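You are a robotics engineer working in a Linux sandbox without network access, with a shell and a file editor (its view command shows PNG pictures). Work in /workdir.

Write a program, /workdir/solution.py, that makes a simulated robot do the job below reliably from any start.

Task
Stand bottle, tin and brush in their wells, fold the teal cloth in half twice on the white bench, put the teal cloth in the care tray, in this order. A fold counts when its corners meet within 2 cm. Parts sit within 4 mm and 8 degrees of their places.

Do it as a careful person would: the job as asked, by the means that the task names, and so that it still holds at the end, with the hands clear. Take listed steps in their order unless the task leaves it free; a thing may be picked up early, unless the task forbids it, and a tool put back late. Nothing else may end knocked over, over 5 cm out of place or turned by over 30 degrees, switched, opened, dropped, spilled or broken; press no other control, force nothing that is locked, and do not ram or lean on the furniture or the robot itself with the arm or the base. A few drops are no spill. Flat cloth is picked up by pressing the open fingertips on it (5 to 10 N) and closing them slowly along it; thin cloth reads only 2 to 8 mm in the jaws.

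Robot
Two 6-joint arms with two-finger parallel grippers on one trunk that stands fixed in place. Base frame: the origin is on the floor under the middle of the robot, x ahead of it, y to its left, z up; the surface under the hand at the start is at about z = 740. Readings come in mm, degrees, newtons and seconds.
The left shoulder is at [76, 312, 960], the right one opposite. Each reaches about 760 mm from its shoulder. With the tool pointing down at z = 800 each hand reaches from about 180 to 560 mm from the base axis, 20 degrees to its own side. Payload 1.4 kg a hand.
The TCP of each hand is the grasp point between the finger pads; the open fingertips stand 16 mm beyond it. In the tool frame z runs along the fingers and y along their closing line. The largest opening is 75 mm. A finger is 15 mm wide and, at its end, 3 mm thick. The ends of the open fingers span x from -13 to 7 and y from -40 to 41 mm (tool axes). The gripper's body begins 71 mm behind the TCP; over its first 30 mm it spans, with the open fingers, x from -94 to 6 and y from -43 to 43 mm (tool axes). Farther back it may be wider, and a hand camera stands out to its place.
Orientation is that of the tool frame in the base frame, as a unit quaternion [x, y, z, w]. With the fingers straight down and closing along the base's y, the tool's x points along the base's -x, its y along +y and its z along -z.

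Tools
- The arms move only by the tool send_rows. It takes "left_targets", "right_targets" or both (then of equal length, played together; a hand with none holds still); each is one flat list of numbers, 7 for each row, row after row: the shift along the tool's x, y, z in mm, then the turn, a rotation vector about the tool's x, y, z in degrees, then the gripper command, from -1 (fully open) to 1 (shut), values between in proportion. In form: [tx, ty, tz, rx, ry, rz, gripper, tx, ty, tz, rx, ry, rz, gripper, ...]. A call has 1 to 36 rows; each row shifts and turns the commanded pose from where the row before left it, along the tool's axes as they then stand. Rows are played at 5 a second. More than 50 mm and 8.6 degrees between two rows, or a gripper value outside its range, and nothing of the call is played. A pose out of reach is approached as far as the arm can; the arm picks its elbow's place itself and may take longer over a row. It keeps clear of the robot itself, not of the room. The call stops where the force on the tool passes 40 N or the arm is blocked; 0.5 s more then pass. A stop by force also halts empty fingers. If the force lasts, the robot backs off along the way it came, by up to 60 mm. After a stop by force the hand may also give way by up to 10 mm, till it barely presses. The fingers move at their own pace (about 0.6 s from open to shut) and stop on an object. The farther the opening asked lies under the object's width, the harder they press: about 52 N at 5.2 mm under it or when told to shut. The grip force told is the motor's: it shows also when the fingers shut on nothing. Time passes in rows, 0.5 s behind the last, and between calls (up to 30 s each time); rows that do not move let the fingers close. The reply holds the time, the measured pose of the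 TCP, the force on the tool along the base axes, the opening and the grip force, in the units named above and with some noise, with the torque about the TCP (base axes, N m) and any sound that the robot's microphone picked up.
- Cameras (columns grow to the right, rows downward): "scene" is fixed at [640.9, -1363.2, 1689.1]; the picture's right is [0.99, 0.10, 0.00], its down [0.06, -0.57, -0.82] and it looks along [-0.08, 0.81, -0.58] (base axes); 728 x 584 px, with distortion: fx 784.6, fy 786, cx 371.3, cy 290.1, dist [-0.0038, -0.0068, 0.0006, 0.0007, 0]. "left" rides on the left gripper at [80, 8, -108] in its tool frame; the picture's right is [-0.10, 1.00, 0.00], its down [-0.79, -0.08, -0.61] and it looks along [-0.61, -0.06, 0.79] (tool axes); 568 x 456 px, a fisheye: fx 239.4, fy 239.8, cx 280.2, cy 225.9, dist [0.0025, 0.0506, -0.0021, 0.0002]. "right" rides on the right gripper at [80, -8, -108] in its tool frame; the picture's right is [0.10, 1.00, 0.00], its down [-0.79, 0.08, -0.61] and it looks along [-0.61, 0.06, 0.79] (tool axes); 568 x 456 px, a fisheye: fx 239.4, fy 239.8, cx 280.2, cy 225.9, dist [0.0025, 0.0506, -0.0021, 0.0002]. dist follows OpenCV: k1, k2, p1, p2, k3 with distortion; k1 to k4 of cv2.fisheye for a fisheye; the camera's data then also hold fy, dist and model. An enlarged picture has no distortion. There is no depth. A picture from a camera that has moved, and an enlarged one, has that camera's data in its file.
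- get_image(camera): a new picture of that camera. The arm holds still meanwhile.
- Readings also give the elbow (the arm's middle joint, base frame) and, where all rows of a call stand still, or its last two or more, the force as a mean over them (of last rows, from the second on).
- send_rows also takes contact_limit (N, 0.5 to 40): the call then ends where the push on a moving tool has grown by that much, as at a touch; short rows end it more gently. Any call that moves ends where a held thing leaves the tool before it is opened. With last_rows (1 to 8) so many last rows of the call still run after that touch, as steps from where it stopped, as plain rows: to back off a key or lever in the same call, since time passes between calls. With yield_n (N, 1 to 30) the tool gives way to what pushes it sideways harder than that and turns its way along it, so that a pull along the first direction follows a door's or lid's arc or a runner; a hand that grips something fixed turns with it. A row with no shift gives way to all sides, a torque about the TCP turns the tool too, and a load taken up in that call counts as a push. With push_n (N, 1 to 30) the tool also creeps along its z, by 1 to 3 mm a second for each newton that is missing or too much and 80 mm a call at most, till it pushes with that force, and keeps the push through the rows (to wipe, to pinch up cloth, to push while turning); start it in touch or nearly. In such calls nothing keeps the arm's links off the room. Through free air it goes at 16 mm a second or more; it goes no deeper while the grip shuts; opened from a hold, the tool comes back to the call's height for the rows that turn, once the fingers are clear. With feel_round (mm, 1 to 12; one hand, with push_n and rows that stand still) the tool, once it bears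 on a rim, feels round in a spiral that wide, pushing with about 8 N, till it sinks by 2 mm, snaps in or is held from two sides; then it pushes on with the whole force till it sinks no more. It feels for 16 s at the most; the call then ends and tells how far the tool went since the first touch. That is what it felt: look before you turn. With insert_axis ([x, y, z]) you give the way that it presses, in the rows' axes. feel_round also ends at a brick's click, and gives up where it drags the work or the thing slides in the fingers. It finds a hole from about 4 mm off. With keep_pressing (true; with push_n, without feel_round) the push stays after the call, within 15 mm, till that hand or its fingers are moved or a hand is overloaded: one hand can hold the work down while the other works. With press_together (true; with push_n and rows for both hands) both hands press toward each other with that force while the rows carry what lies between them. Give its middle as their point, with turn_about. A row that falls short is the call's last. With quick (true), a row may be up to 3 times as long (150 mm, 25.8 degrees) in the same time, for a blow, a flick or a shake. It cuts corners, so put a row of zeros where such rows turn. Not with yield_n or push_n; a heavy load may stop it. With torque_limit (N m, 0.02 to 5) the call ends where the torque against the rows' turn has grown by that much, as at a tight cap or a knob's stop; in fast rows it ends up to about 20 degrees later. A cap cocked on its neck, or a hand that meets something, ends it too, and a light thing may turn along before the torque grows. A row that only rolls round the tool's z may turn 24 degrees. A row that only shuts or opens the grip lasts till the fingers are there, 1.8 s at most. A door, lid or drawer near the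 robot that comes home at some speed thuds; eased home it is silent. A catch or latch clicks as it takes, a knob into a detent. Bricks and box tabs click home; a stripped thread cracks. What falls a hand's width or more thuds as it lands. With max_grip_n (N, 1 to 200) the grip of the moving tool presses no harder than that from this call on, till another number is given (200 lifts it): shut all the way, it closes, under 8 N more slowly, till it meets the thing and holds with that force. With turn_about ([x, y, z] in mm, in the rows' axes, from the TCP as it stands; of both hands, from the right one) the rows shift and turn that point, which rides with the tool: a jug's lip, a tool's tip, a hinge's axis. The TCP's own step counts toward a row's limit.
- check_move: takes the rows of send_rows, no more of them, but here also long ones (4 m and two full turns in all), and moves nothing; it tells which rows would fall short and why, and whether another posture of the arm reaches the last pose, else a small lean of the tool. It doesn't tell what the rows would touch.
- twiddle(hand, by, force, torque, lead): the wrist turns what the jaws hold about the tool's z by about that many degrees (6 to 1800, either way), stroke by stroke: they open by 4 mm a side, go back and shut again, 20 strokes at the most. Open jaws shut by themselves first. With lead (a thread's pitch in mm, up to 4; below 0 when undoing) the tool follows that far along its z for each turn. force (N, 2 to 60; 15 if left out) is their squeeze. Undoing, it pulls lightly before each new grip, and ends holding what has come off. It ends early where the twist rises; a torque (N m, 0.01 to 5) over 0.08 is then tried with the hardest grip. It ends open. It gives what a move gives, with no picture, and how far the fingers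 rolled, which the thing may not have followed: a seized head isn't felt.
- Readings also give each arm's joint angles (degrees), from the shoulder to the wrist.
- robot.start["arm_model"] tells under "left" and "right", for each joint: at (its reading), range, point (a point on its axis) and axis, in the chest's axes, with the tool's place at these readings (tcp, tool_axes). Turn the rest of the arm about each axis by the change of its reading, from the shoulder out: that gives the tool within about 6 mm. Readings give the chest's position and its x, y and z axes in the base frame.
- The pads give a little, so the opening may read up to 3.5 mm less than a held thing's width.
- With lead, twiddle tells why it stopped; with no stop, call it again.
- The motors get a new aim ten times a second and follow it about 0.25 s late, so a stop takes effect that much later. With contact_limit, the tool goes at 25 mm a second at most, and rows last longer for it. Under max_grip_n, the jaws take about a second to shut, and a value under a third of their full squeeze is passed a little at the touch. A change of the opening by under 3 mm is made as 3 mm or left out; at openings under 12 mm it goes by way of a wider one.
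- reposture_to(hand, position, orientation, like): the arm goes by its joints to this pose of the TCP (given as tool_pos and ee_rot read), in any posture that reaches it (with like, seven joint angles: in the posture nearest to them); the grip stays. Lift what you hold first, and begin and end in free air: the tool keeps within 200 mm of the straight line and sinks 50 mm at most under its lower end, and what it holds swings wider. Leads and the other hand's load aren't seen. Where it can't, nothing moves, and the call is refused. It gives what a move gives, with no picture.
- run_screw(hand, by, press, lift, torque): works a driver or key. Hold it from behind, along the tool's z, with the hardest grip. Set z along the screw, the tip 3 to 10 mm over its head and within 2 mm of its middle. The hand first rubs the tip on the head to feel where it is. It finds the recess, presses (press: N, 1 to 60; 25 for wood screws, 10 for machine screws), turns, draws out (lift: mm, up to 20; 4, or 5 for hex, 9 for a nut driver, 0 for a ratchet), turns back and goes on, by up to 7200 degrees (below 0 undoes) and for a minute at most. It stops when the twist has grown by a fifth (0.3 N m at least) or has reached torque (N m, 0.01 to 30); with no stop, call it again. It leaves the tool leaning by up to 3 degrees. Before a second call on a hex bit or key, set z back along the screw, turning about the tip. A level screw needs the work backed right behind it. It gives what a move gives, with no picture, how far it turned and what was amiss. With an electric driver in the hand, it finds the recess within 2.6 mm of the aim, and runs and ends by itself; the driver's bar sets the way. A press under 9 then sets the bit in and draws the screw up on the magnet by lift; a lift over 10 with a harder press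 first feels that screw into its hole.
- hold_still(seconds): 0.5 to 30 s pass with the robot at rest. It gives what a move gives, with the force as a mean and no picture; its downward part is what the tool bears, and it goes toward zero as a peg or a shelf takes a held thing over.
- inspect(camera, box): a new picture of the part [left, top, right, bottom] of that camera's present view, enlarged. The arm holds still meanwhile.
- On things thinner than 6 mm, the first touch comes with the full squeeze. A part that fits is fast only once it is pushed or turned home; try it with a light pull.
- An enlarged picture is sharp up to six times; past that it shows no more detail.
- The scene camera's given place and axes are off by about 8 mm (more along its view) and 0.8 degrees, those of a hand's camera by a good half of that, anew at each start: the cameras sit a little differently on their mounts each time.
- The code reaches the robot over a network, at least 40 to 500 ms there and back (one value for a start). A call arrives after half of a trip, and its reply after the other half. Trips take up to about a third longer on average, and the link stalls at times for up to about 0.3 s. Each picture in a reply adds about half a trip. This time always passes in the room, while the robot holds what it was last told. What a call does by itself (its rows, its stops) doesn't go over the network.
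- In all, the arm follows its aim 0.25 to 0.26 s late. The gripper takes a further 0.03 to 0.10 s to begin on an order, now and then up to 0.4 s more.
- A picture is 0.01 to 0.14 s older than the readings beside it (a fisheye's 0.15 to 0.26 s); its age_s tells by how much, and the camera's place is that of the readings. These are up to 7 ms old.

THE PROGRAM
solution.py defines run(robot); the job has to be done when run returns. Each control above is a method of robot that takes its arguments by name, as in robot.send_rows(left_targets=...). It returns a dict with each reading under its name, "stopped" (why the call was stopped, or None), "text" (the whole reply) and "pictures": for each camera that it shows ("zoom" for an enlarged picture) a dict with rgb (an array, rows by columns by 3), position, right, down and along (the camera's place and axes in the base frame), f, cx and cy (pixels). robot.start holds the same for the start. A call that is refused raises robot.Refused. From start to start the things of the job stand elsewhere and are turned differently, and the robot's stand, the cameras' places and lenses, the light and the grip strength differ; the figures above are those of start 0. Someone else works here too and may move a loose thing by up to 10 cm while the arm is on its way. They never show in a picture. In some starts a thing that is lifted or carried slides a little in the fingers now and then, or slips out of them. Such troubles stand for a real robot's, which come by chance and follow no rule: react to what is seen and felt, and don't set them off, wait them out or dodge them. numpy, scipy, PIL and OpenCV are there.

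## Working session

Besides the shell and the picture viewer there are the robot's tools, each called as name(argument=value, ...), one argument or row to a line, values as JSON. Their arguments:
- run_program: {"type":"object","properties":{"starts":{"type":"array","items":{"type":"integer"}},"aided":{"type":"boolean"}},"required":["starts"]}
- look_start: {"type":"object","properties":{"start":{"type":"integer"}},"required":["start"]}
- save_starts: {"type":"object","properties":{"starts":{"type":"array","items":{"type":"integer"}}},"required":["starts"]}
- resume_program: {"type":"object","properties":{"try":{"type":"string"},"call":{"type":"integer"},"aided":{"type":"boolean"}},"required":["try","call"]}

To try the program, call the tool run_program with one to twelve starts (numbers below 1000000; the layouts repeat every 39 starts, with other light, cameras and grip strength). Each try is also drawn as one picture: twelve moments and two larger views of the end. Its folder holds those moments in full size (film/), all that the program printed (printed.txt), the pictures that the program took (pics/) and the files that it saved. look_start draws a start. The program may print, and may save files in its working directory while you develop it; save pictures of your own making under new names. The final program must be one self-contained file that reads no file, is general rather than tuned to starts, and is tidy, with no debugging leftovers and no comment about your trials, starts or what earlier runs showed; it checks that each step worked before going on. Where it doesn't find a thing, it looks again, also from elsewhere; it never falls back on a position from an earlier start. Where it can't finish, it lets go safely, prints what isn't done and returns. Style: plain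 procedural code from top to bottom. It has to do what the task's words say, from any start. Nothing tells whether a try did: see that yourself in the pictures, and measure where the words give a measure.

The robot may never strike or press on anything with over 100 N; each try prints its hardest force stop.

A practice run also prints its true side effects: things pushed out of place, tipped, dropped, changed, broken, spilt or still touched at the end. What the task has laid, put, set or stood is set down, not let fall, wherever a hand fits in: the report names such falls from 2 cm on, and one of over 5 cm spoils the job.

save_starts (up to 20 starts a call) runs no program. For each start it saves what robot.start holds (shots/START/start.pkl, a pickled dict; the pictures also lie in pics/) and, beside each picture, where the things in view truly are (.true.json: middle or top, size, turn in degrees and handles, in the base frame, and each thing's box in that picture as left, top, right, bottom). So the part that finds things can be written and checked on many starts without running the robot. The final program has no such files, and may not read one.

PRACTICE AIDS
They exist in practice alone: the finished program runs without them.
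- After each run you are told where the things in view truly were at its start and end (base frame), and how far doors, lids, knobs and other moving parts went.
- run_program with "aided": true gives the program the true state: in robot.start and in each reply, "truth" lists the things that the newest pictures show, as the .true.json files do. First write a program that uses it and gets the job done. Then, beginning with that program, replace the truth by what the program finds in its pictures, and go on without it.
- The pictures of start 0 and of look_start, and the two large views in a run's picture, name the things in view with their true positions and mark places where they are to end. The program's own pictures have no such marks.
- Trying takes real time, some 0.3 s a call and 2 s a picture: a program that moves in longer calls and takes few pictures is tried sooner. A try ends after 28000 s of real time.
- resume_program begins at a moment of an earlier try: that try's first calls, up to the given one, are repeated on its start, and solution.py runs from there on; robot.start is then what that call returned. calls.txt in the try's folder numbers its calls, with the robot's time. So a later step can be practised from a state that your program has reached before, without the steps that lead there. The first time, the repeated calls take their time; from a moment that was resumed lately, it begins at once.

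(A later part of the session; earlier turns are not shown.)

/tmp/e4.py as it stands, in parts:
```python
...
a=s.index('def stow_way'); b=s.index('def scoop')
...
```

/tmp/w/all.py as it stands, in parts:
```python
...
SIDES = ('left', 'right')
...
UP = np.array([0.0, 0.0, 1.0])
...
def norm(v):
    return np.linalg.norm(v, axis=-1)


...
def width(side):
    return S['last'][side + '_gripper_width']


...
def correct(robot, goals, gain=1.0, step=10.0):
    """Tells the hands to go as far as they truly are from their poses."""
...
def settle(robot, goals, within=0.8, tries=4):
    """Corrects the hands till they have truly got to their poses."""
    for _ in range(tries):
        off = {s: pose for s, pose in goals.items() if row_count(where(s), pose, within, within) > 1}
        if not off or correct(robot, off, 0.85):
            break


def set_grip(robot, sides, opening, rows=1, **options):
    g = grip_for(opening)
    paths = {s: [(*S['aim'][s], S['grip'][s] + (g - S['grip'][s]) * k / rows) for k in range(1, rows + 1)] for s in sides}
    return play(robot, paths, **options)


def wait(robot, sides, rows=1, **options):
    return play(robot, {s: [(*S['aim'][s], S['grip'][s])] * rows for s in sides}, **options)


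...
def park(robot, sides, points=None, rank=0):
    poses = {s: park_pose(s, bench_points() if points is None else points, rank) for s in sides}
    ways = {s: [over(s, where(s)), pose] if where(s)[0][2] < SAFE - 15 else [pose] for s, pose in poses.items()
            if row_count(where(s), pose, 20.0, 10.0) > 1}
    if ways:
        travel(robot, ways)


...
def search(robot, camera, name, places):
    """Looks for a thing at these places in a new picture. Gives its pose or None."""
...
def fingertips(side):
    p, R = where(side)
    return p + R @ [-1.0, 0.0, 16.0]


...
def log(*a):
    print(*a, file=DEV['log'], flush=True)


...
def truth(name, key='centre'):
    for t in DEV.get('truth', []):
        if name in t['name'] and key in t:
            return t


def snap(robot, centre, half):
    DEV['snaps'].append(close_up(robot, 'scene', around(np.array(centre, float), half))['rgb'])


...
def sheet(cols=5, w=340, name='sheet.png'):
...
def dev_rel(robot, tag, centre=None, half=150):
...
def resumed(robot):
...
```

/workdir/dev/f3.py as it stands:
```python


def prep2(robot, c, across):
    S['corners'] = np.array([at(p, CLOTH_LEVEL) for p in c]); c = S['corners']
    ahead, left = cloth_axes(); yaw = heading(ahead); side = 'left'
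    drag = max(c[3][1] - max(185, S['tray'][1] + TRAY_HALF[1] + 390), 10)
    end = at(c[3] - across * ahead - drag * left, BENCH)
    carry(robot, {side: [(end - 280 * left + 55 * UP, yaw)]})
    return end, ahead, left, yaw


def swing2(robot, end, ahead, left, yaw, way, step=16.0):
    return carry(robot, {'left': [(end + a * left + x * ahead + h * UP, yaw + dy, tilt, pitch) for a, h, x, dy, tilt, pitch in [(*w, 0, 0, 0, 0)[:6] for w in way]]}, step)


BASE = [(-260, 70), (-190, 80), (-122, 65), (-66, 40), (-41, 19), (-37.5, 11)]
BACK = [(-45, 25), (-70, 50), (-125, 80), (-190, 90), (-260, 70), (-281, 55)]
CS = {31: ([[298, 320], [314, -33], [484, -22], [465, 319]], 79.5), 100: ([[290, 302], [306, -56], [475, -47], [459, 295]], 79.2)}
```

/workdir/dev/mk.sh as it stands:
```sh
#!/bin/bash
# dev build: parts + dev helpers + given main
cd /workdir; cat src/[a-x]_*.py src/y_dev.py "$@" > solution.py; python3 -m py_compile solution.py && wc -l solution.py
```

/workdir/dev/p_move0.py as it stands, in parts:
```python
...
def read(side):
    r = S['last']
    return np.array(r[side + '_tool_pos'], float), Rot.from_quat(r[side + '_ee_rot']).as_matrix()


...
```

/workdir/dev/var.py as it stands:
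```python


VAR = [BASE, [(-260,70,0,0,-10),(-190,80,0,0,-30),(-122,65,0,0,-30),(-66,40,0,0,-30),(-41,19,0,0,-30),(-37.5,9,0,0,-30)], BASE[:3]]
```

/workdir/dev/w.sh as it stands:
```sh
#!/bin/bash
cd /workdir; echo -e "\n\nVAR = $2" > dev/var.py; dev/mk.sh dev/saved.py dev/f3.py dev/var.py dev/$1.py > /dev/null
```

```bash
cd /workdir; for r in 027 028 029 030 031 032 033 034 035 036 037 039 040 041 044 045 046; do for d in runs/${r}_start*; do echo "$(basename $d) $(cat $d/printed.txt 2>/dev/null | tr '\n' ' ' | cut -c1-200)"; done; done | grep -E "max|F2" | head -70; grep -l "second_fold_x" dev/*.py; for r in 031 033 034 035 036 037 038 040; do python3 dev/a23.py $r 2>/dev/null | tr -d '\n' | sed 's/start/\nstart/g' | grep -oE "^start[0-9]+|PAR [^P]*|F2 [^ ]* max [0-9]+" | tr '\n' ' ' | sed "s/start/\n$r./g"; done | grep F2 | cut -c1-150
```

```text
030_start9 hover c3 [473, 208, 741] [[14,-3,0],[12,4,1],[18,-5,17]] max 25 pinched 3.0 c3 [477, 213, 741] [[15,-2,0],[12,5,1],[19,-5,17]] max 26 lifted c3 [473, 209, 741] [[15,-3,0],[13,4,1],[19,-7,15]] max 25 p
032_start31 down w30.2 c3 [460, 277, 741] [[11,-1,1],[20,0,0],[19,-9,11]] max 24 in w30.2 c3 [461, 280, 741] [[11,0,1],[20,0,0],[19,-8,11]] max 23 shut w4.3 c3 [461, 281, 741] [[11,0,1],[20,0,0],[19,-9,11]] max 2
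044_start26 folds 2 [[348, 251], [340, 72], [526, 92], [509, 261]] before c3 [535, 249, 741] [[2,-10,5],[-29,-12,15],[-10,-15,28]] max 35 after c3 [535, 249, 741] [[2,-10,5],[-29,-11,14],[-9,-14,27]] max 34 
045_start7 folds 2 [[302, 267], [304, 91], [482, 98], [468, 274]] before c3 [475, 249, 741] [[9,-2,0],[8,12,0],[4,10,11]] max 17 after c3 [476, 249, 741] [[8,-2,0],[8,12,0],[4,11,10]] max 17 
046_start38 folds 2 [[310, 208], [319, 38], [490, 47], [476, 216]] before c3 [466, 213, 741] [[8,-3,1],[2,8,0],[5,1,13]] max 15 after c3 [466, 213, 741] [[8,-3,1],[3,9,0],[6,1,12]] max 15 
dev/f2.py
dev/m25.py
031.9 F2 [[18,-7],[23,-3],[90,-168]] max 191 
031.48 F2 [[14,-2],[23,7],[16,-1]] max 24 
031.87 F2 [[12,-1],[14,3],[13,-3]] max 17 
031.22 F2 [[13,-3],[10,2],[12,-5]] max 22 
031.61 F2 [[14,-4],[10,8],[10,1]] max 16 
031.100 F2 [[9,2],[12,9],[13,2]] max 15 
031.31 F2 [[11,-1],[20,0],[19,-9]] max 24 
031.70 F2 [[9,1],[12,8],[12,0]] max 17 
031.109 F2 [[14,-4],[20,0],[19,-8]] max 23 
031.35 F2 [[16,-3],[19,9],[11,6]] max 21 
033.9 PAR 0 0  F2 [[-6,0],[-24,7],[-13,-6]] max 35 
033.48 PAR 1 0  F2 [[-9,1],[-25,20],[-30,-11]] max 39 
033.87 PAR 2 0  F2 [[-7,-1],[-25,1],[-16,-5]] max 37 
033.22 PAR 0 1  F2 [[-2,-1],[-12,8],[-6,-1]] max 19 
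033.61 PAR 1 1  F2 [[-11,5],[-27,18],[-51,-18]] max 63 
033.100 PAR 2 1  F2 [[-8,1],[-20,8],[-8,2]] max 22 
033.31 PAR 0 0  F2 [[-3,0],[-25,2],[-4,0]] max 36 
033.70 PAR 1 0  F2 [[-6,0],[-25,2],[-9,-12]] max 38 
033.109 PAR 2 0  F2 [[-7,-1],[-18,11],[-11,10]] max 21 
033.35 PAR 0 1  F2 [[-8,0],[-23,17],[-17,11]] max 30 
033.74 PAR 1 1  F2 [[-9,0],[-51,-1],[-25,17]] max 51 
033.113 PAR 2 1  F2 [[7,-20],[-33,-26],[85,-178]] max 197 
035.1 F2 [[8,0],[14,1],[15,-3]] max 17 
035.5 F2 [[9,1],[7,6],[8,-2]] max 15 
035.6 F2 [[6,1],[5,1],[4,-4]] max 9 
035.7 F2 [[8,0],[10,8],[12,-2]] max 14 
035.16 F2 [[10,-3],[-1,6],[1,-1]] max 17 
035.18 F2 [[8,0],[6,5],[9,-3]] max 18 
035.26 F2 [[6,-1],[2,3],[-3,6]] max 16 
035.29 F2 [[9,-1],[1,12],[2,4]] max 16 
035.36 F2 [[9,-1],[-1,9],[2,-1]] max 18 
035.38 F2 [[9,-1],[5,10],[11,-2]] max 20 
038.1 F2 [[9,-1],[10,10],[10,3]] max 14 
038.7 F2 [[9,-2],[8,12],[4,10]] max 17 F2 [[9,-2],[8,12],[4,10]] max 17 F2 [[9,-2],[8,12],[4,10]] max 17 F2 [[9,-2],[8,12],[4,10]] max 17 
038.11 F2 [[7,-3],[-5,14],[-2,8]] max 21 
038.14 F2 [[8,-2],[4,8],[6,2]] max 16 
038.15 F2 [[11,-3],[1,16],[5,5]] max 21 
038.19 F2 [[7,-4],[2,6],[5,-1]] max 15 
038.24 F2 [[6,0],[3,12],[6,0]] max 20 F2 [[6,0],[4,1],[6,-9]] max 18 F2 [[6,0],[4,1],[6,-9]] max 18 F2 [[6,0],[4,1],[6,-9]] max 18 
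038.26 F2 [[4,-10],[-25,1],[-8,-1]] max 31 
038.38 F2 [[8,-3],[2,8],[5,1]] max 15 
```

```bash
cd /workdir; cat > dev/a49.py <<'E'
import glob,re,sys,ast,numpy as np
np.set_printoptions(suppress=True,precision=1,linewidth=200)
f=lambda s,k:np.array(re.search(' '+k+r'\[([^\]]*)\]',s).group(1).split(),float)
arrs=lambda s:[np.array(a.split(','),float) for a in re.findall(r'array\(\[([^\]]*)\]',s)]
def true(l): return np.array(ast.literal_eval(l.split('TRUE')[1].split('top')[0].strip()),float)
R=[]
for d in sorted(sum([glob.glob(f'/workdir/runs/{r}_start*') for r in sys.argv[1:]],[])):
    L=open(d+'/log.txt').read().replace('np.float64','').split('\n')
    i=next((k for k,l in enumerate(L) if l.startswith('near the end')),None)
    if i is None: continue
    j=next(k for k in range(i,len(L)) if L[k].startswith('measured'))
    g=[k for k in range(i) if L[k].startswith('dragged ')][-1]
    pin=[k for k in range(i) if L[k].startswith('PINCH')]
    seen=arrs(L[g]); tg=true(L[g+1]); e=true(L[j+1])
    hands=[f([l for l in L[:g] if f' {s} n' in l][-1],'p') for s in 'lr']
    r=next(k for k in range(i,len(L)) if L[k].startswith('release')); rel=arrs(L[r])
    lf=(e[3]-e[2])/np.linalg.norm(e[3]-e[2]); ah=np.array([lf[1],-lf[0],0])
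    eff=[(e[0]-rel[0])@ah,(e[1]-rel[1])@ah]
    sp=[(tg[3]-hands[0])[0]-250,(tg[2]-hands[1])[0]-250]
    ss=[(seen[k]-hands[k])[0]-250 for k in range(2)] if len(seen)==2 else [np.nan]*2
    print(d.split('/')[-1].replace('start','').ljust(8),'eff',np.array(eff),'spread',np.array(sp),np.array(ss),'hz',np.array([h[2]-756 for h in hands]),'relz',np.array([x[2]-740 for x in rel]),'c-hand',(tg[0]-hands[0])[[0,2]],(tg[1]-hands[1])[[0,2]],' '.join(L[k][6:].replace(' ','') for k in pin))
E
python3 dev/a49.py 035 038 048 049
```

```text
035_1    eff [30. 26.] spread [-3.1 -2. ] [-3.8 -0.4] hz [122.  121.8] relz [7.  6.5] c-hand [  0.9 -15. ] [ -1.  -19.8] [(3.0,10.9,2.1),(2.8,12.2,2.0)][(35.1),(35.8)]
035_16   eff [32.9 27.1] spread [-3.9 -0.8] [-3.8 -0.8] hz [122.7 125.1] relz [7.6 7. ] c-hand [ -0.9 -14.7] [  1.2 -20.1] [(2.8,11.2,2.0),(3.1,9.8,2.2)][(37.0),(32.5)]
035_18   eff [32.9 30. ] spread [-0.8 -1.6] [-0.5 -1.1] hz [122.8 121.8] relz [5.6 6. ] c-hand [  0.2 -16.8] [ -0.6 -19.8] [(2.7,13.3,2.0),(2.5,11.1,1.8)][(37.4),(38.6)]
035_24   eff [25.  30.3] spread [-0.8 -2.7] [ 0.1 -2.1] hz [119.5 124.7] relz [7.  5.1] c-hand [  0.2 -17.5] [  0.3 -19.7] [(2.9,7.0,2.0),(2.3,49.7,2.2)][(37.4),(35.6)]
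035_26   eff [30.3 24.7] spread [-1.   0.4] [-0.7  1. ] hz [121.7 121.9] relz [7.3 7.6] c-hand [  0.  -15.7] [0.4 5.1] [(2.5,11.8,1.8),(0.9,58.4,0.9)][(41.6),(38.0)] [(3.1,10.7,2.2),(2.0,23.4,1.6)][(40.1),(38.0)]
035_29   eff [30.3 27.1] spread [2.1 1.3] [1.7 1.8] hz [121.1 123.2] relz [7.6 6.7] c-hand [  1.1 -16.1] [ -0.7 -19.2] [(2.8,7.8,2.0),(3.2,6.3,2.2)][(35.7),(34.7)]
035_36   eff [30.8 20.5] spread [-4.9  1.9] [-3.9  2.7] hz [123.3 123.8] relz [7.1 6. ] c-hand [  0.1 -16.3] [ -0.1 -20.8] [(2.8,10.5,2.0),(2.5,19.4,1.9)][(36.7),(32.1)]
035_38   eff [33.3 29.4] spread [ 3.5 -0.8] [ 3.3 -0.2] hz [121.2 124.6] relz [7.  8.1] c-hand [  1.5 -17.2] [  0.2 -19.6] [(2.3,54.8,2.3),(2.3,55.1,2.3)][(37.5),(35.8)]
035_5    eff [36.5 23.9] spread [-0.7  2.1] [-0.8  1.9] hz [123.4 122.2] relz [5.6 6.7] c-hand [  1.3 -17.4] [ -0.9 -20.2] [(2.6,13.0,1.9),(3.1,6.5,2.2)][(41.8),(36.0)]
035_6    eff [26.1 27. ] spread [-6.5 -3.1] [-6.5 -3.2] hz [121.8 123.2] relz [6.9 7.2] c-hand [  1.5 -17.8] [ -0.1 -19.2] [(2.8,12.8,2.0),(3.0,8.7,2.1)][(32.9),(33.8)]
035_7    eff [34. 21.] spread [6.2 0.2] [5.1 1.2] hz [120.9 124.8] relz [6.1 6. ] c-hand [  3.2 -17.9] [ -0.8 -20.8] [(3.0,7.6,2.1),(2.9,9.9,2.1)][(36.9),(36.8)]
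038_1    eff [45.2 31.4] spread [16.6  7.4] [-0.8 -0.1] hz [122.2 122.1] relz [7.4 6.3] c-hand [ 17.6 -15.2] [  8.4 -20.1] [(3.5,10.4,2.5),(2.5,25.9,2.0)][(35.9),(34.1)]
038_11   eff [25.1 25.7] spread [-1.4 -0.4] [-0.6  0.1] hz [121.4 123.4] relz [7.1 6.9] c-hand [ -0.4 -14.4] [ -0.4 -16.4] [(2.9,10.6,2.1),(2.9,7.0,2.0)][(36.7),(39.5)]
038_14   eff [32.2 28. ] spread [-1.  0.] [-0.6  0.8] hz [122.  122.6] relz [7.9 8.3] c-hand [  2. -18.] [  0.  -18.6] [(3.2,6.7,2.2),(2.8,13.5,2.0)][(35.6),(34.3)]
038_15   eff [35.3 20.1] spread [0.8 0.9] [1.2 1.6] hz [120.7 122.3] relz [6. 6.] c-hand [  0.8 -16.7] [ -0.1 -18.3] [(2.5,11.7,1.8),(2.8,13.9,2.0)][(31.6),(35.5)]
038_19   eff [27.  25.8] spread [2.7 0.9] [2.5 1.3] hz [120.7 121. ] relz [6.5 4.8] c-hand [  1.7 -16.7] [  0.9 -18. ] [(2.7,12.0,1.9),(3.0,9.7,2.1)][(35.8),(33.7)]
038_24   eff [29.8 23.7] spread [-1.2 -4.8] [ 0.1 -3.4] hz [122.3 123.9] relz [8.  4.9] c-hand [ -0.2 -17.3] [  0.2 -18.9] [(2.8,11.0,2.0),(2.6,11.8,1.9)][(42.2),(34.4)]
038_26   eff [29.2 14.6] spread [-2.1 14.9] [-1.8 14.7] hz [122.6 122.2] relz [6.9 8.8] c-hand [ -0.1 -15.6] [ -1.1 -10.2] [(2.7,7.6,1.9),(2.5,8.7,1.8)][(41.3),(36.0)]
038_32   eff [29.  26.9] spread [-3.4 -2.8] [-2.3 -1.6] hz [123.2 124.6] relz [5.9 9.5] c-hand [  0.6 -15.2] [ -0.8 -19.6] [(2.3,29.2,1.9),(2.3,26.0,1.8)][(36.8),(34.3)]
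038_38   eff [30.5 26.8] spread [ 0.  -0.2] [0.5 0.2] hz [123. 123.] relz [7.5 7.3] c-hand [  2. -17.] [  0.8 -19. ] [(3.0,9.0,2.1),(2.7,14.1,2.0)][(36.3),(34.7)]
038_7    eff [33.1 28.2] spread [ 2.9 -2.6] [ 1.9 -0.5] hz [122.4 123.6] relz [7.8 6.1] c-hand [  1.9 -18.4] [ -1.6 -19.6] [(2.9,10.7,2.1),(2.9,12.4,2.1)][(34.4),(37.8)]
048_100  eff [33.6 18.3] spread [-5.3 -5.3] [-5.1 -4.8] hz [121.9 123.3] relz [7.  4.2] c-hand [  0.7 -15.9] [ -1.3 -19.3] [(2.6,15.4,1.9),(2.6,6.8,1.8)][(39.2),(34.9)]
048_109  eff [27.7 22.2] spread [-1.8 -2.4] [-1.6 -1.9] hz [120.2 125.8] relz [6.8 4.9] c-hand [  0.2 -15.2] [  0.6 -18.8] [(3.1,7.7,2.2),(3.1,7.0,2.2)][(36.6),(37.9)]
048_113  eff [30.7 29.8] spread [3.5 3. ] [3.3 3.5] hz [119.4 121.7] relz [7.7 6.3] c-hand [  1.5 -16.4] [  1.  -19.7] [(2.9,6.9,2.0),(2.8,10.4,2.0)][(36.3),(32.3)]
048_22   eff [30.8 30.7] spread [2.7 0.5] [2.8 0.9] hz [122.4 121.8] relz [7.3 7.2] c-hand [  2.7 -15.4] [  1.5 -18.8] [(2.0,59.6,2.1),(2.0,59.3,2.1)][(38.7),(33.1)]
048_31   eff [24.9 36.6] spread [-2.3 -1.5] [-2.3 -1.7] hz [122.8 124.7] relz [7.2 7.5] c-hand [  0.7 -14.8] [  0.5 -18.7] [(2.9,9.9,2.1),(2.9,8.7,2.0)][(36.7),(36.3)]
048_35   eff [25.9 28.9] spread [2. 2.] [2.3 3.8] hz [121.1 123.3] relz [7.7 3.7] c-hand [  2.  -14.1] [  1.  -17.3] [(3.6,9.0,2.5),(3.3,7.9,2.3)][(37.8),(32.3)]
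048_48   eff [31.2 27.5] spread [ 0.4 -2.2] [ 0.6 -1.5] hz [119.9 123.1] relz [7.3 7.5] c-hand [  1.4 -15.9] [ -0.2 -19.1] [(2.7,13.5,2.0),(2.7,10.6,1.9)][(36.6),(32.6)]
048_61   eff [29.  26.5] spread [-5.5 -1.5] [-5.1 -0.9] hz [122.6 124.4] relz [7.7 5.6] c-hand [  0.5 -14.6] [ -0.5 -18.4] [(3.0,8.3,2.1),(2.6,13.3,1.9)][(38.2),(34.7)]
048_70   eff [30.  29.9] spread [-2.  -2.2] [-2.3 -2.1] hz [121.1 123.2] relz [6.1 7.7] c-hand [  0.  -16.1] [ -1.2 -17.2] [(2.8,7.7,2.0),(2.8,12.3,2.0)][(33.7),(37.5)]
048_74   eff [26.3 20.5] spread [1.2 1.2] [0.7 1.2] hz [121.2 121.3] relz [7.9 4. ] c-hand [  0.2 -18.2] [  0.2 -19.3] [(2.7,11.7,1.9),(2.7,5.5,1.9)][(35.2),(33.5)]
048_87   eff [28.5 27.7] spread [-2.1 -2.2] [-1.2 -1.1] hz [120.2 125. ] relz [6.8 6.5] c-hand [  0.9 -16.2] [  0.8 -20. ] [(2.7,12.5,1.9),(2.7,13.7,2.0)][(34.8),(33.1)]
048_9    eff [32.6 32.9] spread [-0.9 -1.4] [-0.3 -0.9] hz [121.8 122.3] relz [6.4 7.3] c-hand [  0.1 -18.8] [ -0.4 -19.3] [(2.9,6.6,2.0),(2.9,14.8,2.1)][(34.0),(34.2)]
049_100  eff [30.8 21.2] spread [-7.7 -6.9] [-7.1 -6.4] hz [122.3 122.9] relz [7.3 5.5] c-hand [  0.3 -16.3] [ -0.9 -19.9] [(2.2,59.9,2.3),(3.0,6.8,2.1)][(39.0),(33.8)]
049_109  eff [28.  29.8] spread [-1.6 -2.7] [-1.5 -2.4] hz [120.3 125.2] relz [6.6 5.6] c-hand [ -0.6 -15.3] [  0.3 -18.2] [(2.9,8.4,2.0),(2.2,54.1,2.2)][(37.3),(35.9)]
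049_113  eff [27.6 30.7] spread [-1.4  1. ] [-1.8  2. ] hz [120.9 120.1] relz [7.6 6.5] c-hand [  1.6 -15.9] [  2.  -19.1] [(3.0,7.4,2.1),(2.8,12.1,2.0)][(37.0),(32.0)]
049_22   eff [33.3 29.1] spread [-1.4 -1.1] [-1.2 -0.7] hz [120.4 123.8] relz [6.8 7. ] c-hand [  1.6 -15.4] [  1.9 -18.8] [(3.1,9.0,2.2),(2.7,13.0,2.0)][(39.0),(34.3)]
049_31   eff [27.4 29.9] spread [-0.4  1.1] [-0.9  0.7] hz [121.1 124.1] relz [8.4 7. ] c-hand [  0.6 -14.1] [  2.1 -18.1] [(3.2,9.2,2.3),(2.9,11.9,2.1)][(38.2),(35.4)]
049_35   eff [28.4 23.8] spread [1.3 0.8] [0.8 2.1] hz [119.9 122.3] relz [7.4 3.2] c-hand [  1.3 -14.9] [  0.8 -17.3] [(2.7,9.4,1.9),(3.0,7.7,2.1)][(36.0),(32.5)]
049_48   eff [32.7 30.3] spread [ 0.9 -1.1] [ 0.9 -0.4] hz [121.4 121.2] relz [6.7 5. ] c-hand [  1.9 -16.4] [ -0.1 -19.2] [(2.7,10.8,1.9),(2.9,9.6,2.1)][(37.8),(34.4)]
049_61   eff [28.7 25.4] spread [-2.6 -3.4] [-3.  -2.2] hz [120.3 123.8] relz [6.6 8.2] c-hand [  0.4 -15.3] [ -1.4 -17.8] [(2.6,11.8,1.9),(2.7,12.3,1.9)][(36.4),(34.9)]
049_70   eff [29.9 30.5] spread [-3.  -0.6] [-2.8 -0.6] hz [122.  123.2] relz [6.3 8.3] c-hand [  0. -15.] [  0.4 -18.2] [(2.8,10.9,2.0),(2.0,53.9,2.0)][(35.6),(36.1)]
049_74   eff [25.2 27.2] spread [1.  0.4] [1.4 0.7] hz [120.5 122.5] relz [7.4 7.9] c-hand [  0.  -17.5] [  0.4 -18.5] [(2.3,53.0,2.2),(2.3,53.2,2.3)][(35.2),(34.0)]
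049_87   eff [32.4 35.6] spread [-1.7 -1.1] [-1.2 -0.4] hz [122.4 123.1] relz [5.8 6.7] c-hand [  0.3 -16.4] [  0.9 -20.1] [(3.0,9.1,2.1),(2.7,11.7,1.9)][(36.6),(32.3)]
049_9    eff [28.7 30.5] spread [-1.8 -2.3] [-1.4 -1.4] hz [122.6 123.6] relz [7.3 7.5] c-hand [  0.2 -18.6] [ -0.3 -19.6] [(2.7,11.6,1.9),(2.7,8.0,1.9)][(37.1),(34.2)]
```

```bash
cd /workdir; cat > dev/m33.py <<'E'


def run(robot):
    n = resumed(robot)
    try:
        end, ahead, left, yaw = prep2(robot, *CS[n])
        def look(tag):
            snap(robot, end - 86 * left, 120); log('AT', tag, fingertips('left') - end, width('left'))
        swing2(robot, end, ahead, left, yaw, BASE[:3])
        goals = swing2(robot, end, ahead, left, yaw, [(-66, 40), (-41, 24)]); look('arrived')
        for k in range(2):
            correct(robot, goals, 0.85); look('corrected')
        swing2(robot, end, ahead, left, yaw, BACK); snap(robot, end - 230 * left + 30 * UP, 120)
        swing2(robot, end, ahead, left, yaw, BASE[:2]); snap(robot, end - 180 * left + 30 * UP, 120)
        wait(robot, ['left'], 5)
        goals = swing2(robot, end, ahead, left, yaw, [(a, h + 4, 6, 2) for a, h in BASE[2:]]); look('arrived')
        settle(robot, swing2(robot, end, ahead, left, yaw, [(-37.5, 11, 1, 2)]), 1.5, 2); look('settled')
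        set_grip(robot, ['left'], 24); look('open')
        for k in range(3):
            swing2(robot, end, ahead, left, yaw, [(-37.5 + 15 * (k + 1), 12)], 6.0); look('stroke')
        swing2(robot, end, ahead, left, yaw, [(8, 60)], 6.0)
        park(robot, SIDES); dev_rel(robot, 'F2', end - 86 * left, 130)
    finally:
        sheet(6, 300)
E
dev/w.sh m33 "[]"
```

```text
(no output)
```

resume_program(
  try="049_start31",
  call=92,
  aided=true,
)

```text
start 31: the program ran to its end; ended at 191 s after 33 calls; force stops 0; side effects: none; picture: runs/053_start31/film.png
truly, at the start (base frame, mm): polish bottle middle [504.0, 446.0, 797.0], turned -155.0 degrees; wax tin middle [378.0, 519.0, 756.0], turned 102.0 degrees; upholstery brush middle [320.0, 422.0, 758.0], turned -87.0 degrees; teal cloth middle [465.0, 178.0, 741.0], its own corners [[260.0, 322.0, 741.0], [323.0, -16.0, 741.0], [660.0, 40.0, 741.0], [597.0, 378.0, 741.0]], 100% lying open; white bench top [545.0, 135.0, 740.0], turned -90.0 degrees; care tray top [361.0, -175.0, 744.0], turned -90.0 degrees; care tray middle [395.0, -175.0, 752.0], turned -90.0 degrees
truly, at the end (base frame, mm): polish bottle middle [504.0, 446.0, 797.0], turned -155.0 degrees; wax tin middle [378.0, 519.0, 756.0], turned 102.0 degrees; upholstery brush middle [320.0, 422.0, 758.0], turned -87.0 degrees; teal cloth middle [383.0, 251.0, 747.0], its own corners [[456.0, 335.0, 743.0], [453.0, 343.0, 743.0], [453.0, 342.0, 752.0], [452.0, 335.0, 741.0]], 26% lying open; white bench top [545.0, 135.0, 740.0], turned -90.0 degrees; care tray top [361.0, -175.0, 744.0], turned -90.0 degrees; care tray middle [395.0, -175.0, 752.0], turned -90.0 degrees
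F2 c3 [452, 335, 741] [[4,0,2],[1,8,2],[1,7,11]] max 13
```

View /workdir/runs/053_start31/sheet.png

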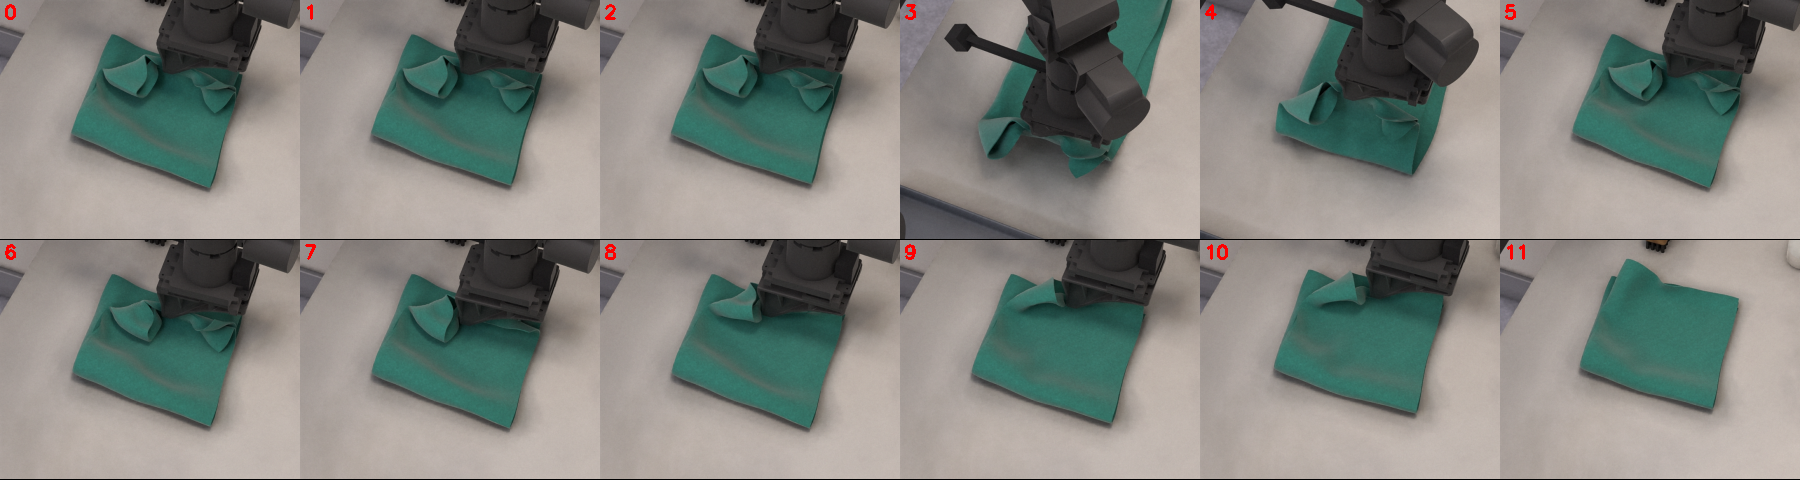

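```bash
cd /workdir; grep ^AT runs/053_start31/log.txt
```

```text
AT arrived [  6.  -41.7  28.2] 4.3
AT corrected [  2.4 -41.9  23.8] 4.3
AT corrected [  0.5 -40.4  23.7] 4.3
AT arrived [ 10.1 -38.4  19.3] 4.7
AT settled [  2.7 -37.4  12.1] 4.7
AT open [  3.4 -37.   10.6] 23.8
AT stroke [  0.5 -24.2  10.7] 23.8
AT stroke [  0.9 -10.2  10.5] 23.8
AT stroke [ 0.1  4.9 10.6] 23.8
```

```bash
cd /workdir; cat > dev/m34.py <<'E'


def run(robot):
    n = resumed(robot)
    try:
        end, ahead, left, yaw = prep2(robot, *CS[n])
        def look(tag):
            snap(robot, end - 86 * left, 120); log('AT', tag, fingertips('left') - end, width('left'), truth('cloth')['own_corners'])
        for way, step in VAR:
            if way == 'open': set_grip(robot, ['left'], step)
            elif way == 'settle': settle(robot, goals, 1.5, 2)
            else: goals = swing2(robot, end, ahead, left, yaw, way, step)
            look(way)
        park(robot, SIDES); dev_rel(robot, 'F2', end - 86 * left, 130)
    finally:
        sheet(6, 300)
E
dev/w.sh m34 "[(BASE[:2],16), (BASE[2:3],8), ([(-66,40)],6), ([(-41,24)],5), ([(-37.5,11)],4), ('settle',0), ('open',24), ([(-22,14)],6), ([(-7,19)],6), ([(8,28),(8,60)],6)]"
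```

```text
(no output)
```

resume_program(
  try="049_start31",
  call=92,
  aided=true,
)

```text
start 31: the program ran to its end; ended at 179 s after 27 calls; force stops 0; side effects: none; picture: runs/054_start31/film.png
truly, at the start (base frame, mm): polish bottle middle [504.0, 446.0, 797.0], turned -155.0 degrees; wax tin middle [378.0, 519.0, 756.0], turned 102.0 degrees; upholstery brush middle [320.0, 422.0, 758.0], turned -87.0 degrees; teal cloth middle [465.0, 178.0, 741.0], its own corners [[260.0, 322.0, 741.0], [323.0, -16.0, 741.0], [660.0, 40.0, 741.0], [597.0, 378.0, 741.0]], 100% lying open; white bench top [545.0, 135.0, 740.0], turned -90.0 degrees; care tray top [361.0, -175.0, 744.0], turned -90.0 degrees; care tray middle [395.0, -175.0, 752.0], turned -90.0 degrees
truly, at the end (base frame, mm): polish bottle middle [504.0, 446.0, 797.0], turned -155.0 degrees; wax tin middle [378.0, 519.0, 756.0], turned 102.0 degrees; upholstery brush middle [320.0, 422.0, 758.0], turned -87.0 degrees; teal cloth middle [387.0, 238.0, 748.0], its own corners [[462.0, 321.0, 742.0], [454.0, 332.0, 742.0], [455.0, 325.0, 749.0], [458.0, 322.0, 741.0]], 26% lying open; white bench top [545.0, 135.0, 740.0], turned -90.0 degrees; care tray top [361.0, -175.0, 744.0], turned -90.0 degrees; care tray middle [395.0, -175.0, 752.0], turned -90.0 degrees
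F2 c3 [458, 322, 741] [[4,-1,1],[-4,10,1],[-3,3,8]] max 14
```

View /workdir/runs/054_start31/sheet.png

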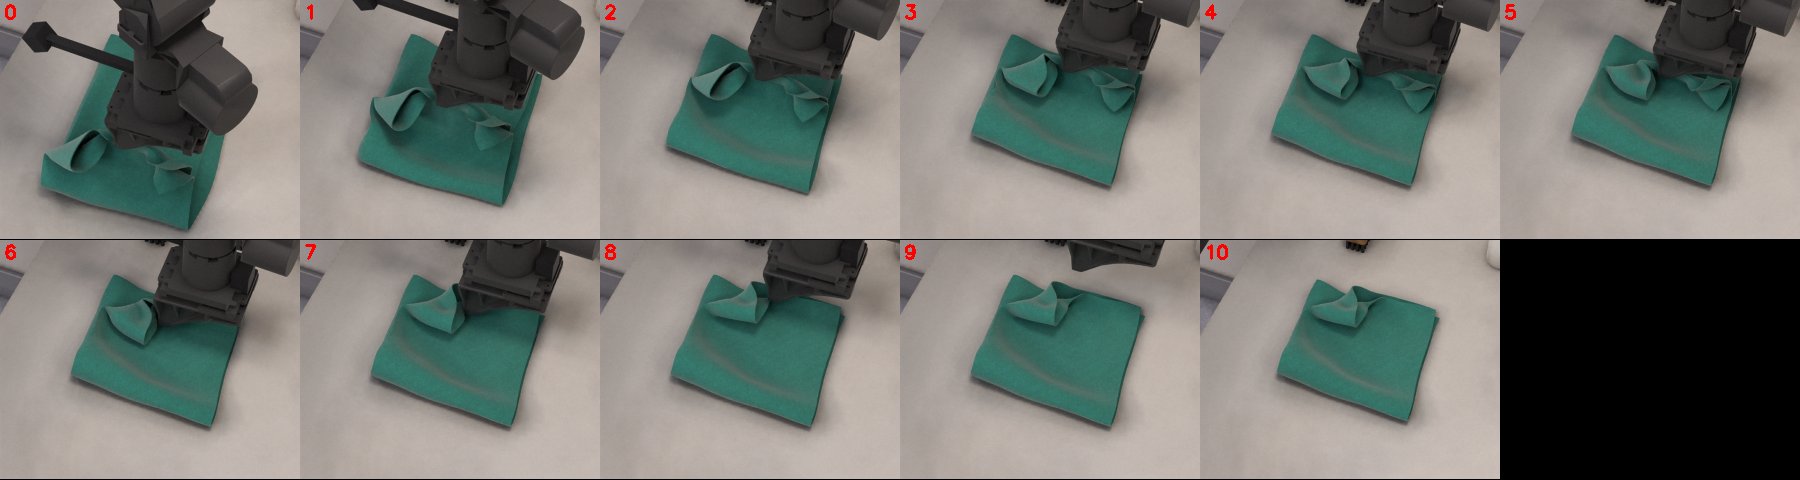

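```bash
cd /workdir; grep ^AT runs/054_start31/log.txt
```

```text
AT [(-260, 70), (-190, 80)] [   8.  -187.7   77.8] 4.3 [[455.0, 322.0, 756.0], [447.0, 120.0, 842.0], [443.0, 96.0, 804.0], [459.0, 323.0, 741.0]]
AT [(-122, 65)] [   4.8 -121.4   64.7] 4.3 [[455.0, 322.0, 756.0], [446.0, 186.0, 829.0], [441.0, 164.0, 790.0], [459.0, 323.0, 741.0]]
AT [(-66, 40)] [  4.5 -66.5  44.3] 4.3 [[455.0, 322.0, 756.0], [447.0, 237.0, 810.0], [445.0, 222.0, 770.0], [459.0, 323.0, 741.0]]
AT [(-41, 24)] [  4.1 -40.7  28.1] 4.3 [[457.0, 322.0, 755.0], [445.0, 265.0, 796.0], [449.0, 251.0, 754.0], [459.0, 323.0, 741.0]]
AT [(-37.5, 11)] [  3.9 -37.4  16.3] 4.3 [[460.0, 322.0, 752.0], [443.0, 271.0, 787.0], [452.0, 254.0, 748.0], [459.0, 323.0, 741.0]]
AT settle [ -2.4 -37.8   8.9] 4.7 [[459.0, 321.0, 753.0], [431.0, 275.0, 783.0], [450.0, 257.0, 748.0], [458.0, 322.0, 741.0]]
AT open [  2.3 -37.9   7.6] 23.8 [[462.0, 321.0, 743.0], [447.0, 311.0, 774.0], [455.0, 281.0, 778.0], [458.0, 322.0, 741.0]]
AT [(-22, 14)] [  1.4 -23.1  13.4] 23.8 [[463.0, 321.0, 742.0], [449.0, 331.0, 742.0], [454.0, 324.0, 756.0], [458.0, 322.0, 741.0]]
AT [(-7, 19)] [ 0.8 -7.8 19. ] 23.8 [[463.0, 321.0, 742.0], [454.0, 332.0, 742.0], [455.0, 326.0, 748.0], [458.0, 322.0, 741.0]]
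AT [(8, 28), (8, 60)] [-1.3  7.9 56.5] 23.8 [[462.0, 321.0, 742.0], [454.0, 332.0, 742.0], [455.0, 325.0, 749.0], [458.0, 322.0, 741.0]]
```

```bash
cd /workdir; dev/w.sh m34 "[(BASE[:2],16), ([(-122,68),(-60,48),(-40,18),(-37.5,8)],20), ('settle',0), ('open',24), ([(-22,14)],6), ([(-7,15)],6), ([(8,17),(8,60)],6)]"; sed -i 's/elif way == .settle.: settle(robot, goals, 1.5, 2)/elif way == "settle": settle(robot, swing2(robot, end, ahead, left, yaw, [(-37.5,12)]), 1.5, 2)/' dev/m34.py;  dev/w.sh m34 "[(BASE[:2],16), ([(-122,68),(-60,48),(-40,18),(-37.5,8)],20), ('settle',0), ('open',24), ([(-22,14)],6), ([(-7,15)],6), ([(8,17),(8,60)],6)]"
```

```text
(no output)
```

resume_program(
  try="049_start31",
  call=92,
  aided=true,
)

```text
start 31: the program ran to its end; ended at 172 s after 22 calls; force stops 0; side effects: none; picture: runs/055_start31/film.png
truly, at the start (base frame, mm): polish bottle middle [504.0, 446.0, 797.0], turned -155.0 degrees; wax tin middle [378.0, 519.0, 756.0], turned 102.0 degrees; upholstery brush middle [320.0, 422.0, 758.0], turned -87.0 degrees; teal cloth middle [465.0, 178.0, 741.0], its own corners [[260.0, 322.0, 741.0], [323.0, -16.0, 741.0], [660.0, 40.0, 741.0], [597.0, 378.0, 741.0]], 100% lying open; white bench top [545.0, 135.0, 740.0], turned -90.0 degrees; care tray top [361.0, -175.0, 744.0], turned -90.0 degrees; care tray middle [395.0, -175.0, 752.0], turned -90.0 degrees
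truly, at the end (base frame, mm): polish bottle middle [504.0, 446.0, 797.0], turned -155.0 degrees; wax tin middle [378.0, 519.0, 756.0], turned 102.0 degrees; upholstery brush middle [320.0, 422.0, 758.0], turned -87.0 degrees; teal cloth middle [385.0, 240.0, 746.0], its own corners [[462.0, 322.0, 742.0], [457.0, 330.0, 742.0], [459.0, 324.0, 750.0], [458.0, 323.0, 741.0]], 27% lying open; white bench top [545.0, 135.0, 740.0], turned -90.0 degrees; care tray top [361.0, -175.0, 744.0], turned -90.0 degrees; care tray middle [395.0, -175.0, 752.0], turned -90.0 degrees
F2 c3 [458, 323, 741] [[4,-1,1],[-1,7,1],[1,1,9]] max 10
```

View /workdir/runs/055_start31/sheet.png

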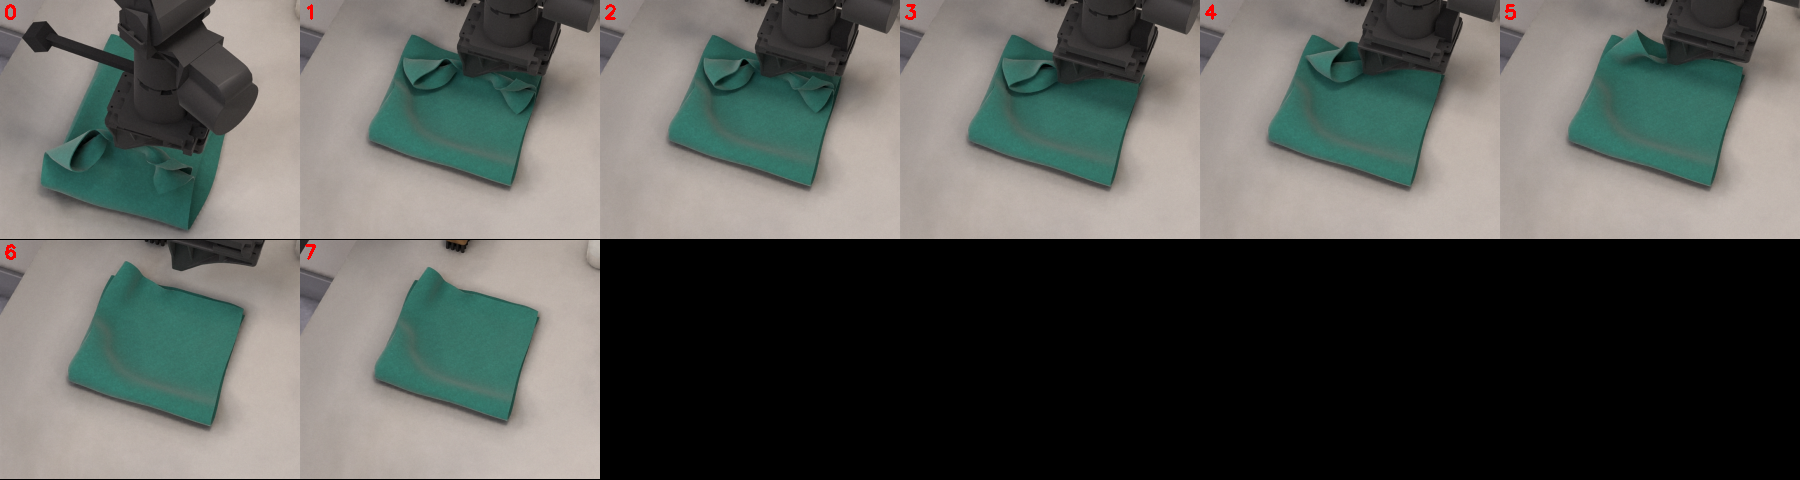

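```bash
cd /workdir; grep ^AT runs/055_start31/log.txt
```

```text
AT [(-260, 70), (-190, 80)] [   8.3 -187.8   78. ] 4.3 [[455.0, 322.0, 756.0], [447.0, 120.0, 842.0], [443.0, 95.0, 804.0], [459.0, 323.0, 741.0]]
AT [(-122, 68), (-60, 48), (-40, 18), (-37.5, 8)] [  4.6 -37.1  15.1] 4.7 [[460.0, 322.0, 752.0], [442.0, 273.0, 786.0], [452.0, 253.0, 748.0], [458.0, 323.0, 741.0]]
AT settle [  1.1 -36.7  12.6] 4.7 [[459.0, 322.0, 753.0], [436.0, 276.0, 785.0], [451.0, 255.0, 748.0], [458.0, 323.0, 741.0]]
AT open [  0.9 -37.2  11.5] 23.8 [[462.0, 322.0, 743.0], [449.0, 318.0, 767.0], [457.0, 294.0, 780.0], [458.0, 323.0, 741.0]]
AT [(-22, 14)] [  1.1 -24.   13.2] 23.8 [[462.0, 322.0, 742.0], [453.0, 329.0, 743.0], [457.0, 321.0, 759.0], [458.0, 323.0, 741.0]]
AT [(-7, 15)] [ 1.2 -8.  13.8] 23.8 [[462.0, 322.0, 742.0], [455.0, 330.0, 742.0], [458.0, 323.0, 755.0], [458.0, 323.0, 741.0]]
AT [(8, 17), (8, 60)] [-0.4  8.5 58. ] 23.8 [[462.0, 322.0, 742.0], [457.0, 330.0, 742.0], [459.0, 324.0, 750.0], [458.0, 323.0, 741.0]]
```

```bash
cd /workdir; for d in runs/049_start*; do echo "$(basename $d) $(grep -B4 '^SCENE' $d/log.txt | grep ' l n' | tail -1| grep -o 'd\[[^]]*\]') $(grep -A1 '^SCENE' $d/log.txt | tail -1 | cut -c1-90)"; done; grep -B5 "^dragged2" runs/049_start9/log.txt | cut -c1-120
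```

```text
049_start100    #97 t135.7 l n13 p[386.  245.4 775. ] d[4.6 2.7 8.1] dR[ 0.6 -1.2 -0.3] F[ 3.4 -1.9 -0.6
049_start109    #98 t146.2 l n13 p[400.7 266.3 777. ] d[ 4.2  1.  10.1] dR[ 1.1 -0.6 -0.3] F[ 0.5 -1.   
049_start113    #109 t143.6 l n14 p[395.9 249.6 772. ] d[1.9 1.7 5. ] dR[ 0.3 -0.6  0.1] F[-3.7  0.   2.
049_start22    #112 t190.6 l n14 p[399.4 226.4 773.8] d[2.9 1.7 6.9] dR[ 1.2 -1.2 -0.3] F[-5.5  0.7  1.
049_start31    #98 t153.4 l n13 p[397.5 268.5 776. ] d[5.3 1.8 9. ] dR[ 0.5 -1.2 -0.2] F[-0.9 -1.   2.5
049_start35    #112 t129.4 l n14 p[404.6 248.2 777.8] d[ 2.4  1.3 10.6] dR[ 0.6 -1.2 -0.3] F[-3.7 -1.2 
049_start48    #111 t136.3 l n13 p[400.9 279.  777.5] d[ 6.5  4.2 10.7] dR[ 1.1 -1.3 -0.2] F[ 0.2 -0.9 
049_start61    #99 t165.4 l n12 p[399.7 243.5 774.5] d[3.4 4.2 7.6] dR[ 0.8 -1.1 -0.2] F[ 0.2 -0.2  0.8
049_start70    #98 t132.0 l n13 p[399.7 288.7 778. ] d[ 5.7  2.9 11. ] dR[ 0.9 -1.4 -0. ] F[-0.9 -0.4  
049_start74    #183 t209.2 l n13 p[405.2 245.2 774.9] d[4.1 1.7 7.7] dR[ 0.9 -0.8  0.1] F[-4.8 -0.4  1.
049_start87    #112 t175.5 l n13 p[398.7 285.7 775.9] d[3.5 3.7 9. ] dR[ 0.9 -1.   0.3] F[-0.4 -0.6  1.
049_start9    #109 t162.5 l n12 p[395.3 277.5 775.7] d[6.1 1.9 8.9] dR[ 1.  -1.5  0. ] F[ 0.  -0.4  1.
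LIFT 89 4.3
  #104 t155.7 l n3 p[398.4  61.6 828.5] d[3.  0.7 2.5] dR[ 0.6 -0.6  0.1] F[ 1.9 -2.8 -1.5] w4.4 g54.4  
  #105 picture left zoom
  #106 t158.1 l n5 p[395.5 134.5 838.8] d[2.6 3.1 2.9] dR[ 0.8 -0.7  0.1] F[ 5.4 -3.2 -1.4] w4.4 g53.9  
  #107 picture left 
dragged2 [475.5 328.1 741.5] (array([387.4, 312.5, 741.5]), array([ 0.1, -1. , -0. ])) [466.9 323.6 740. ]
```

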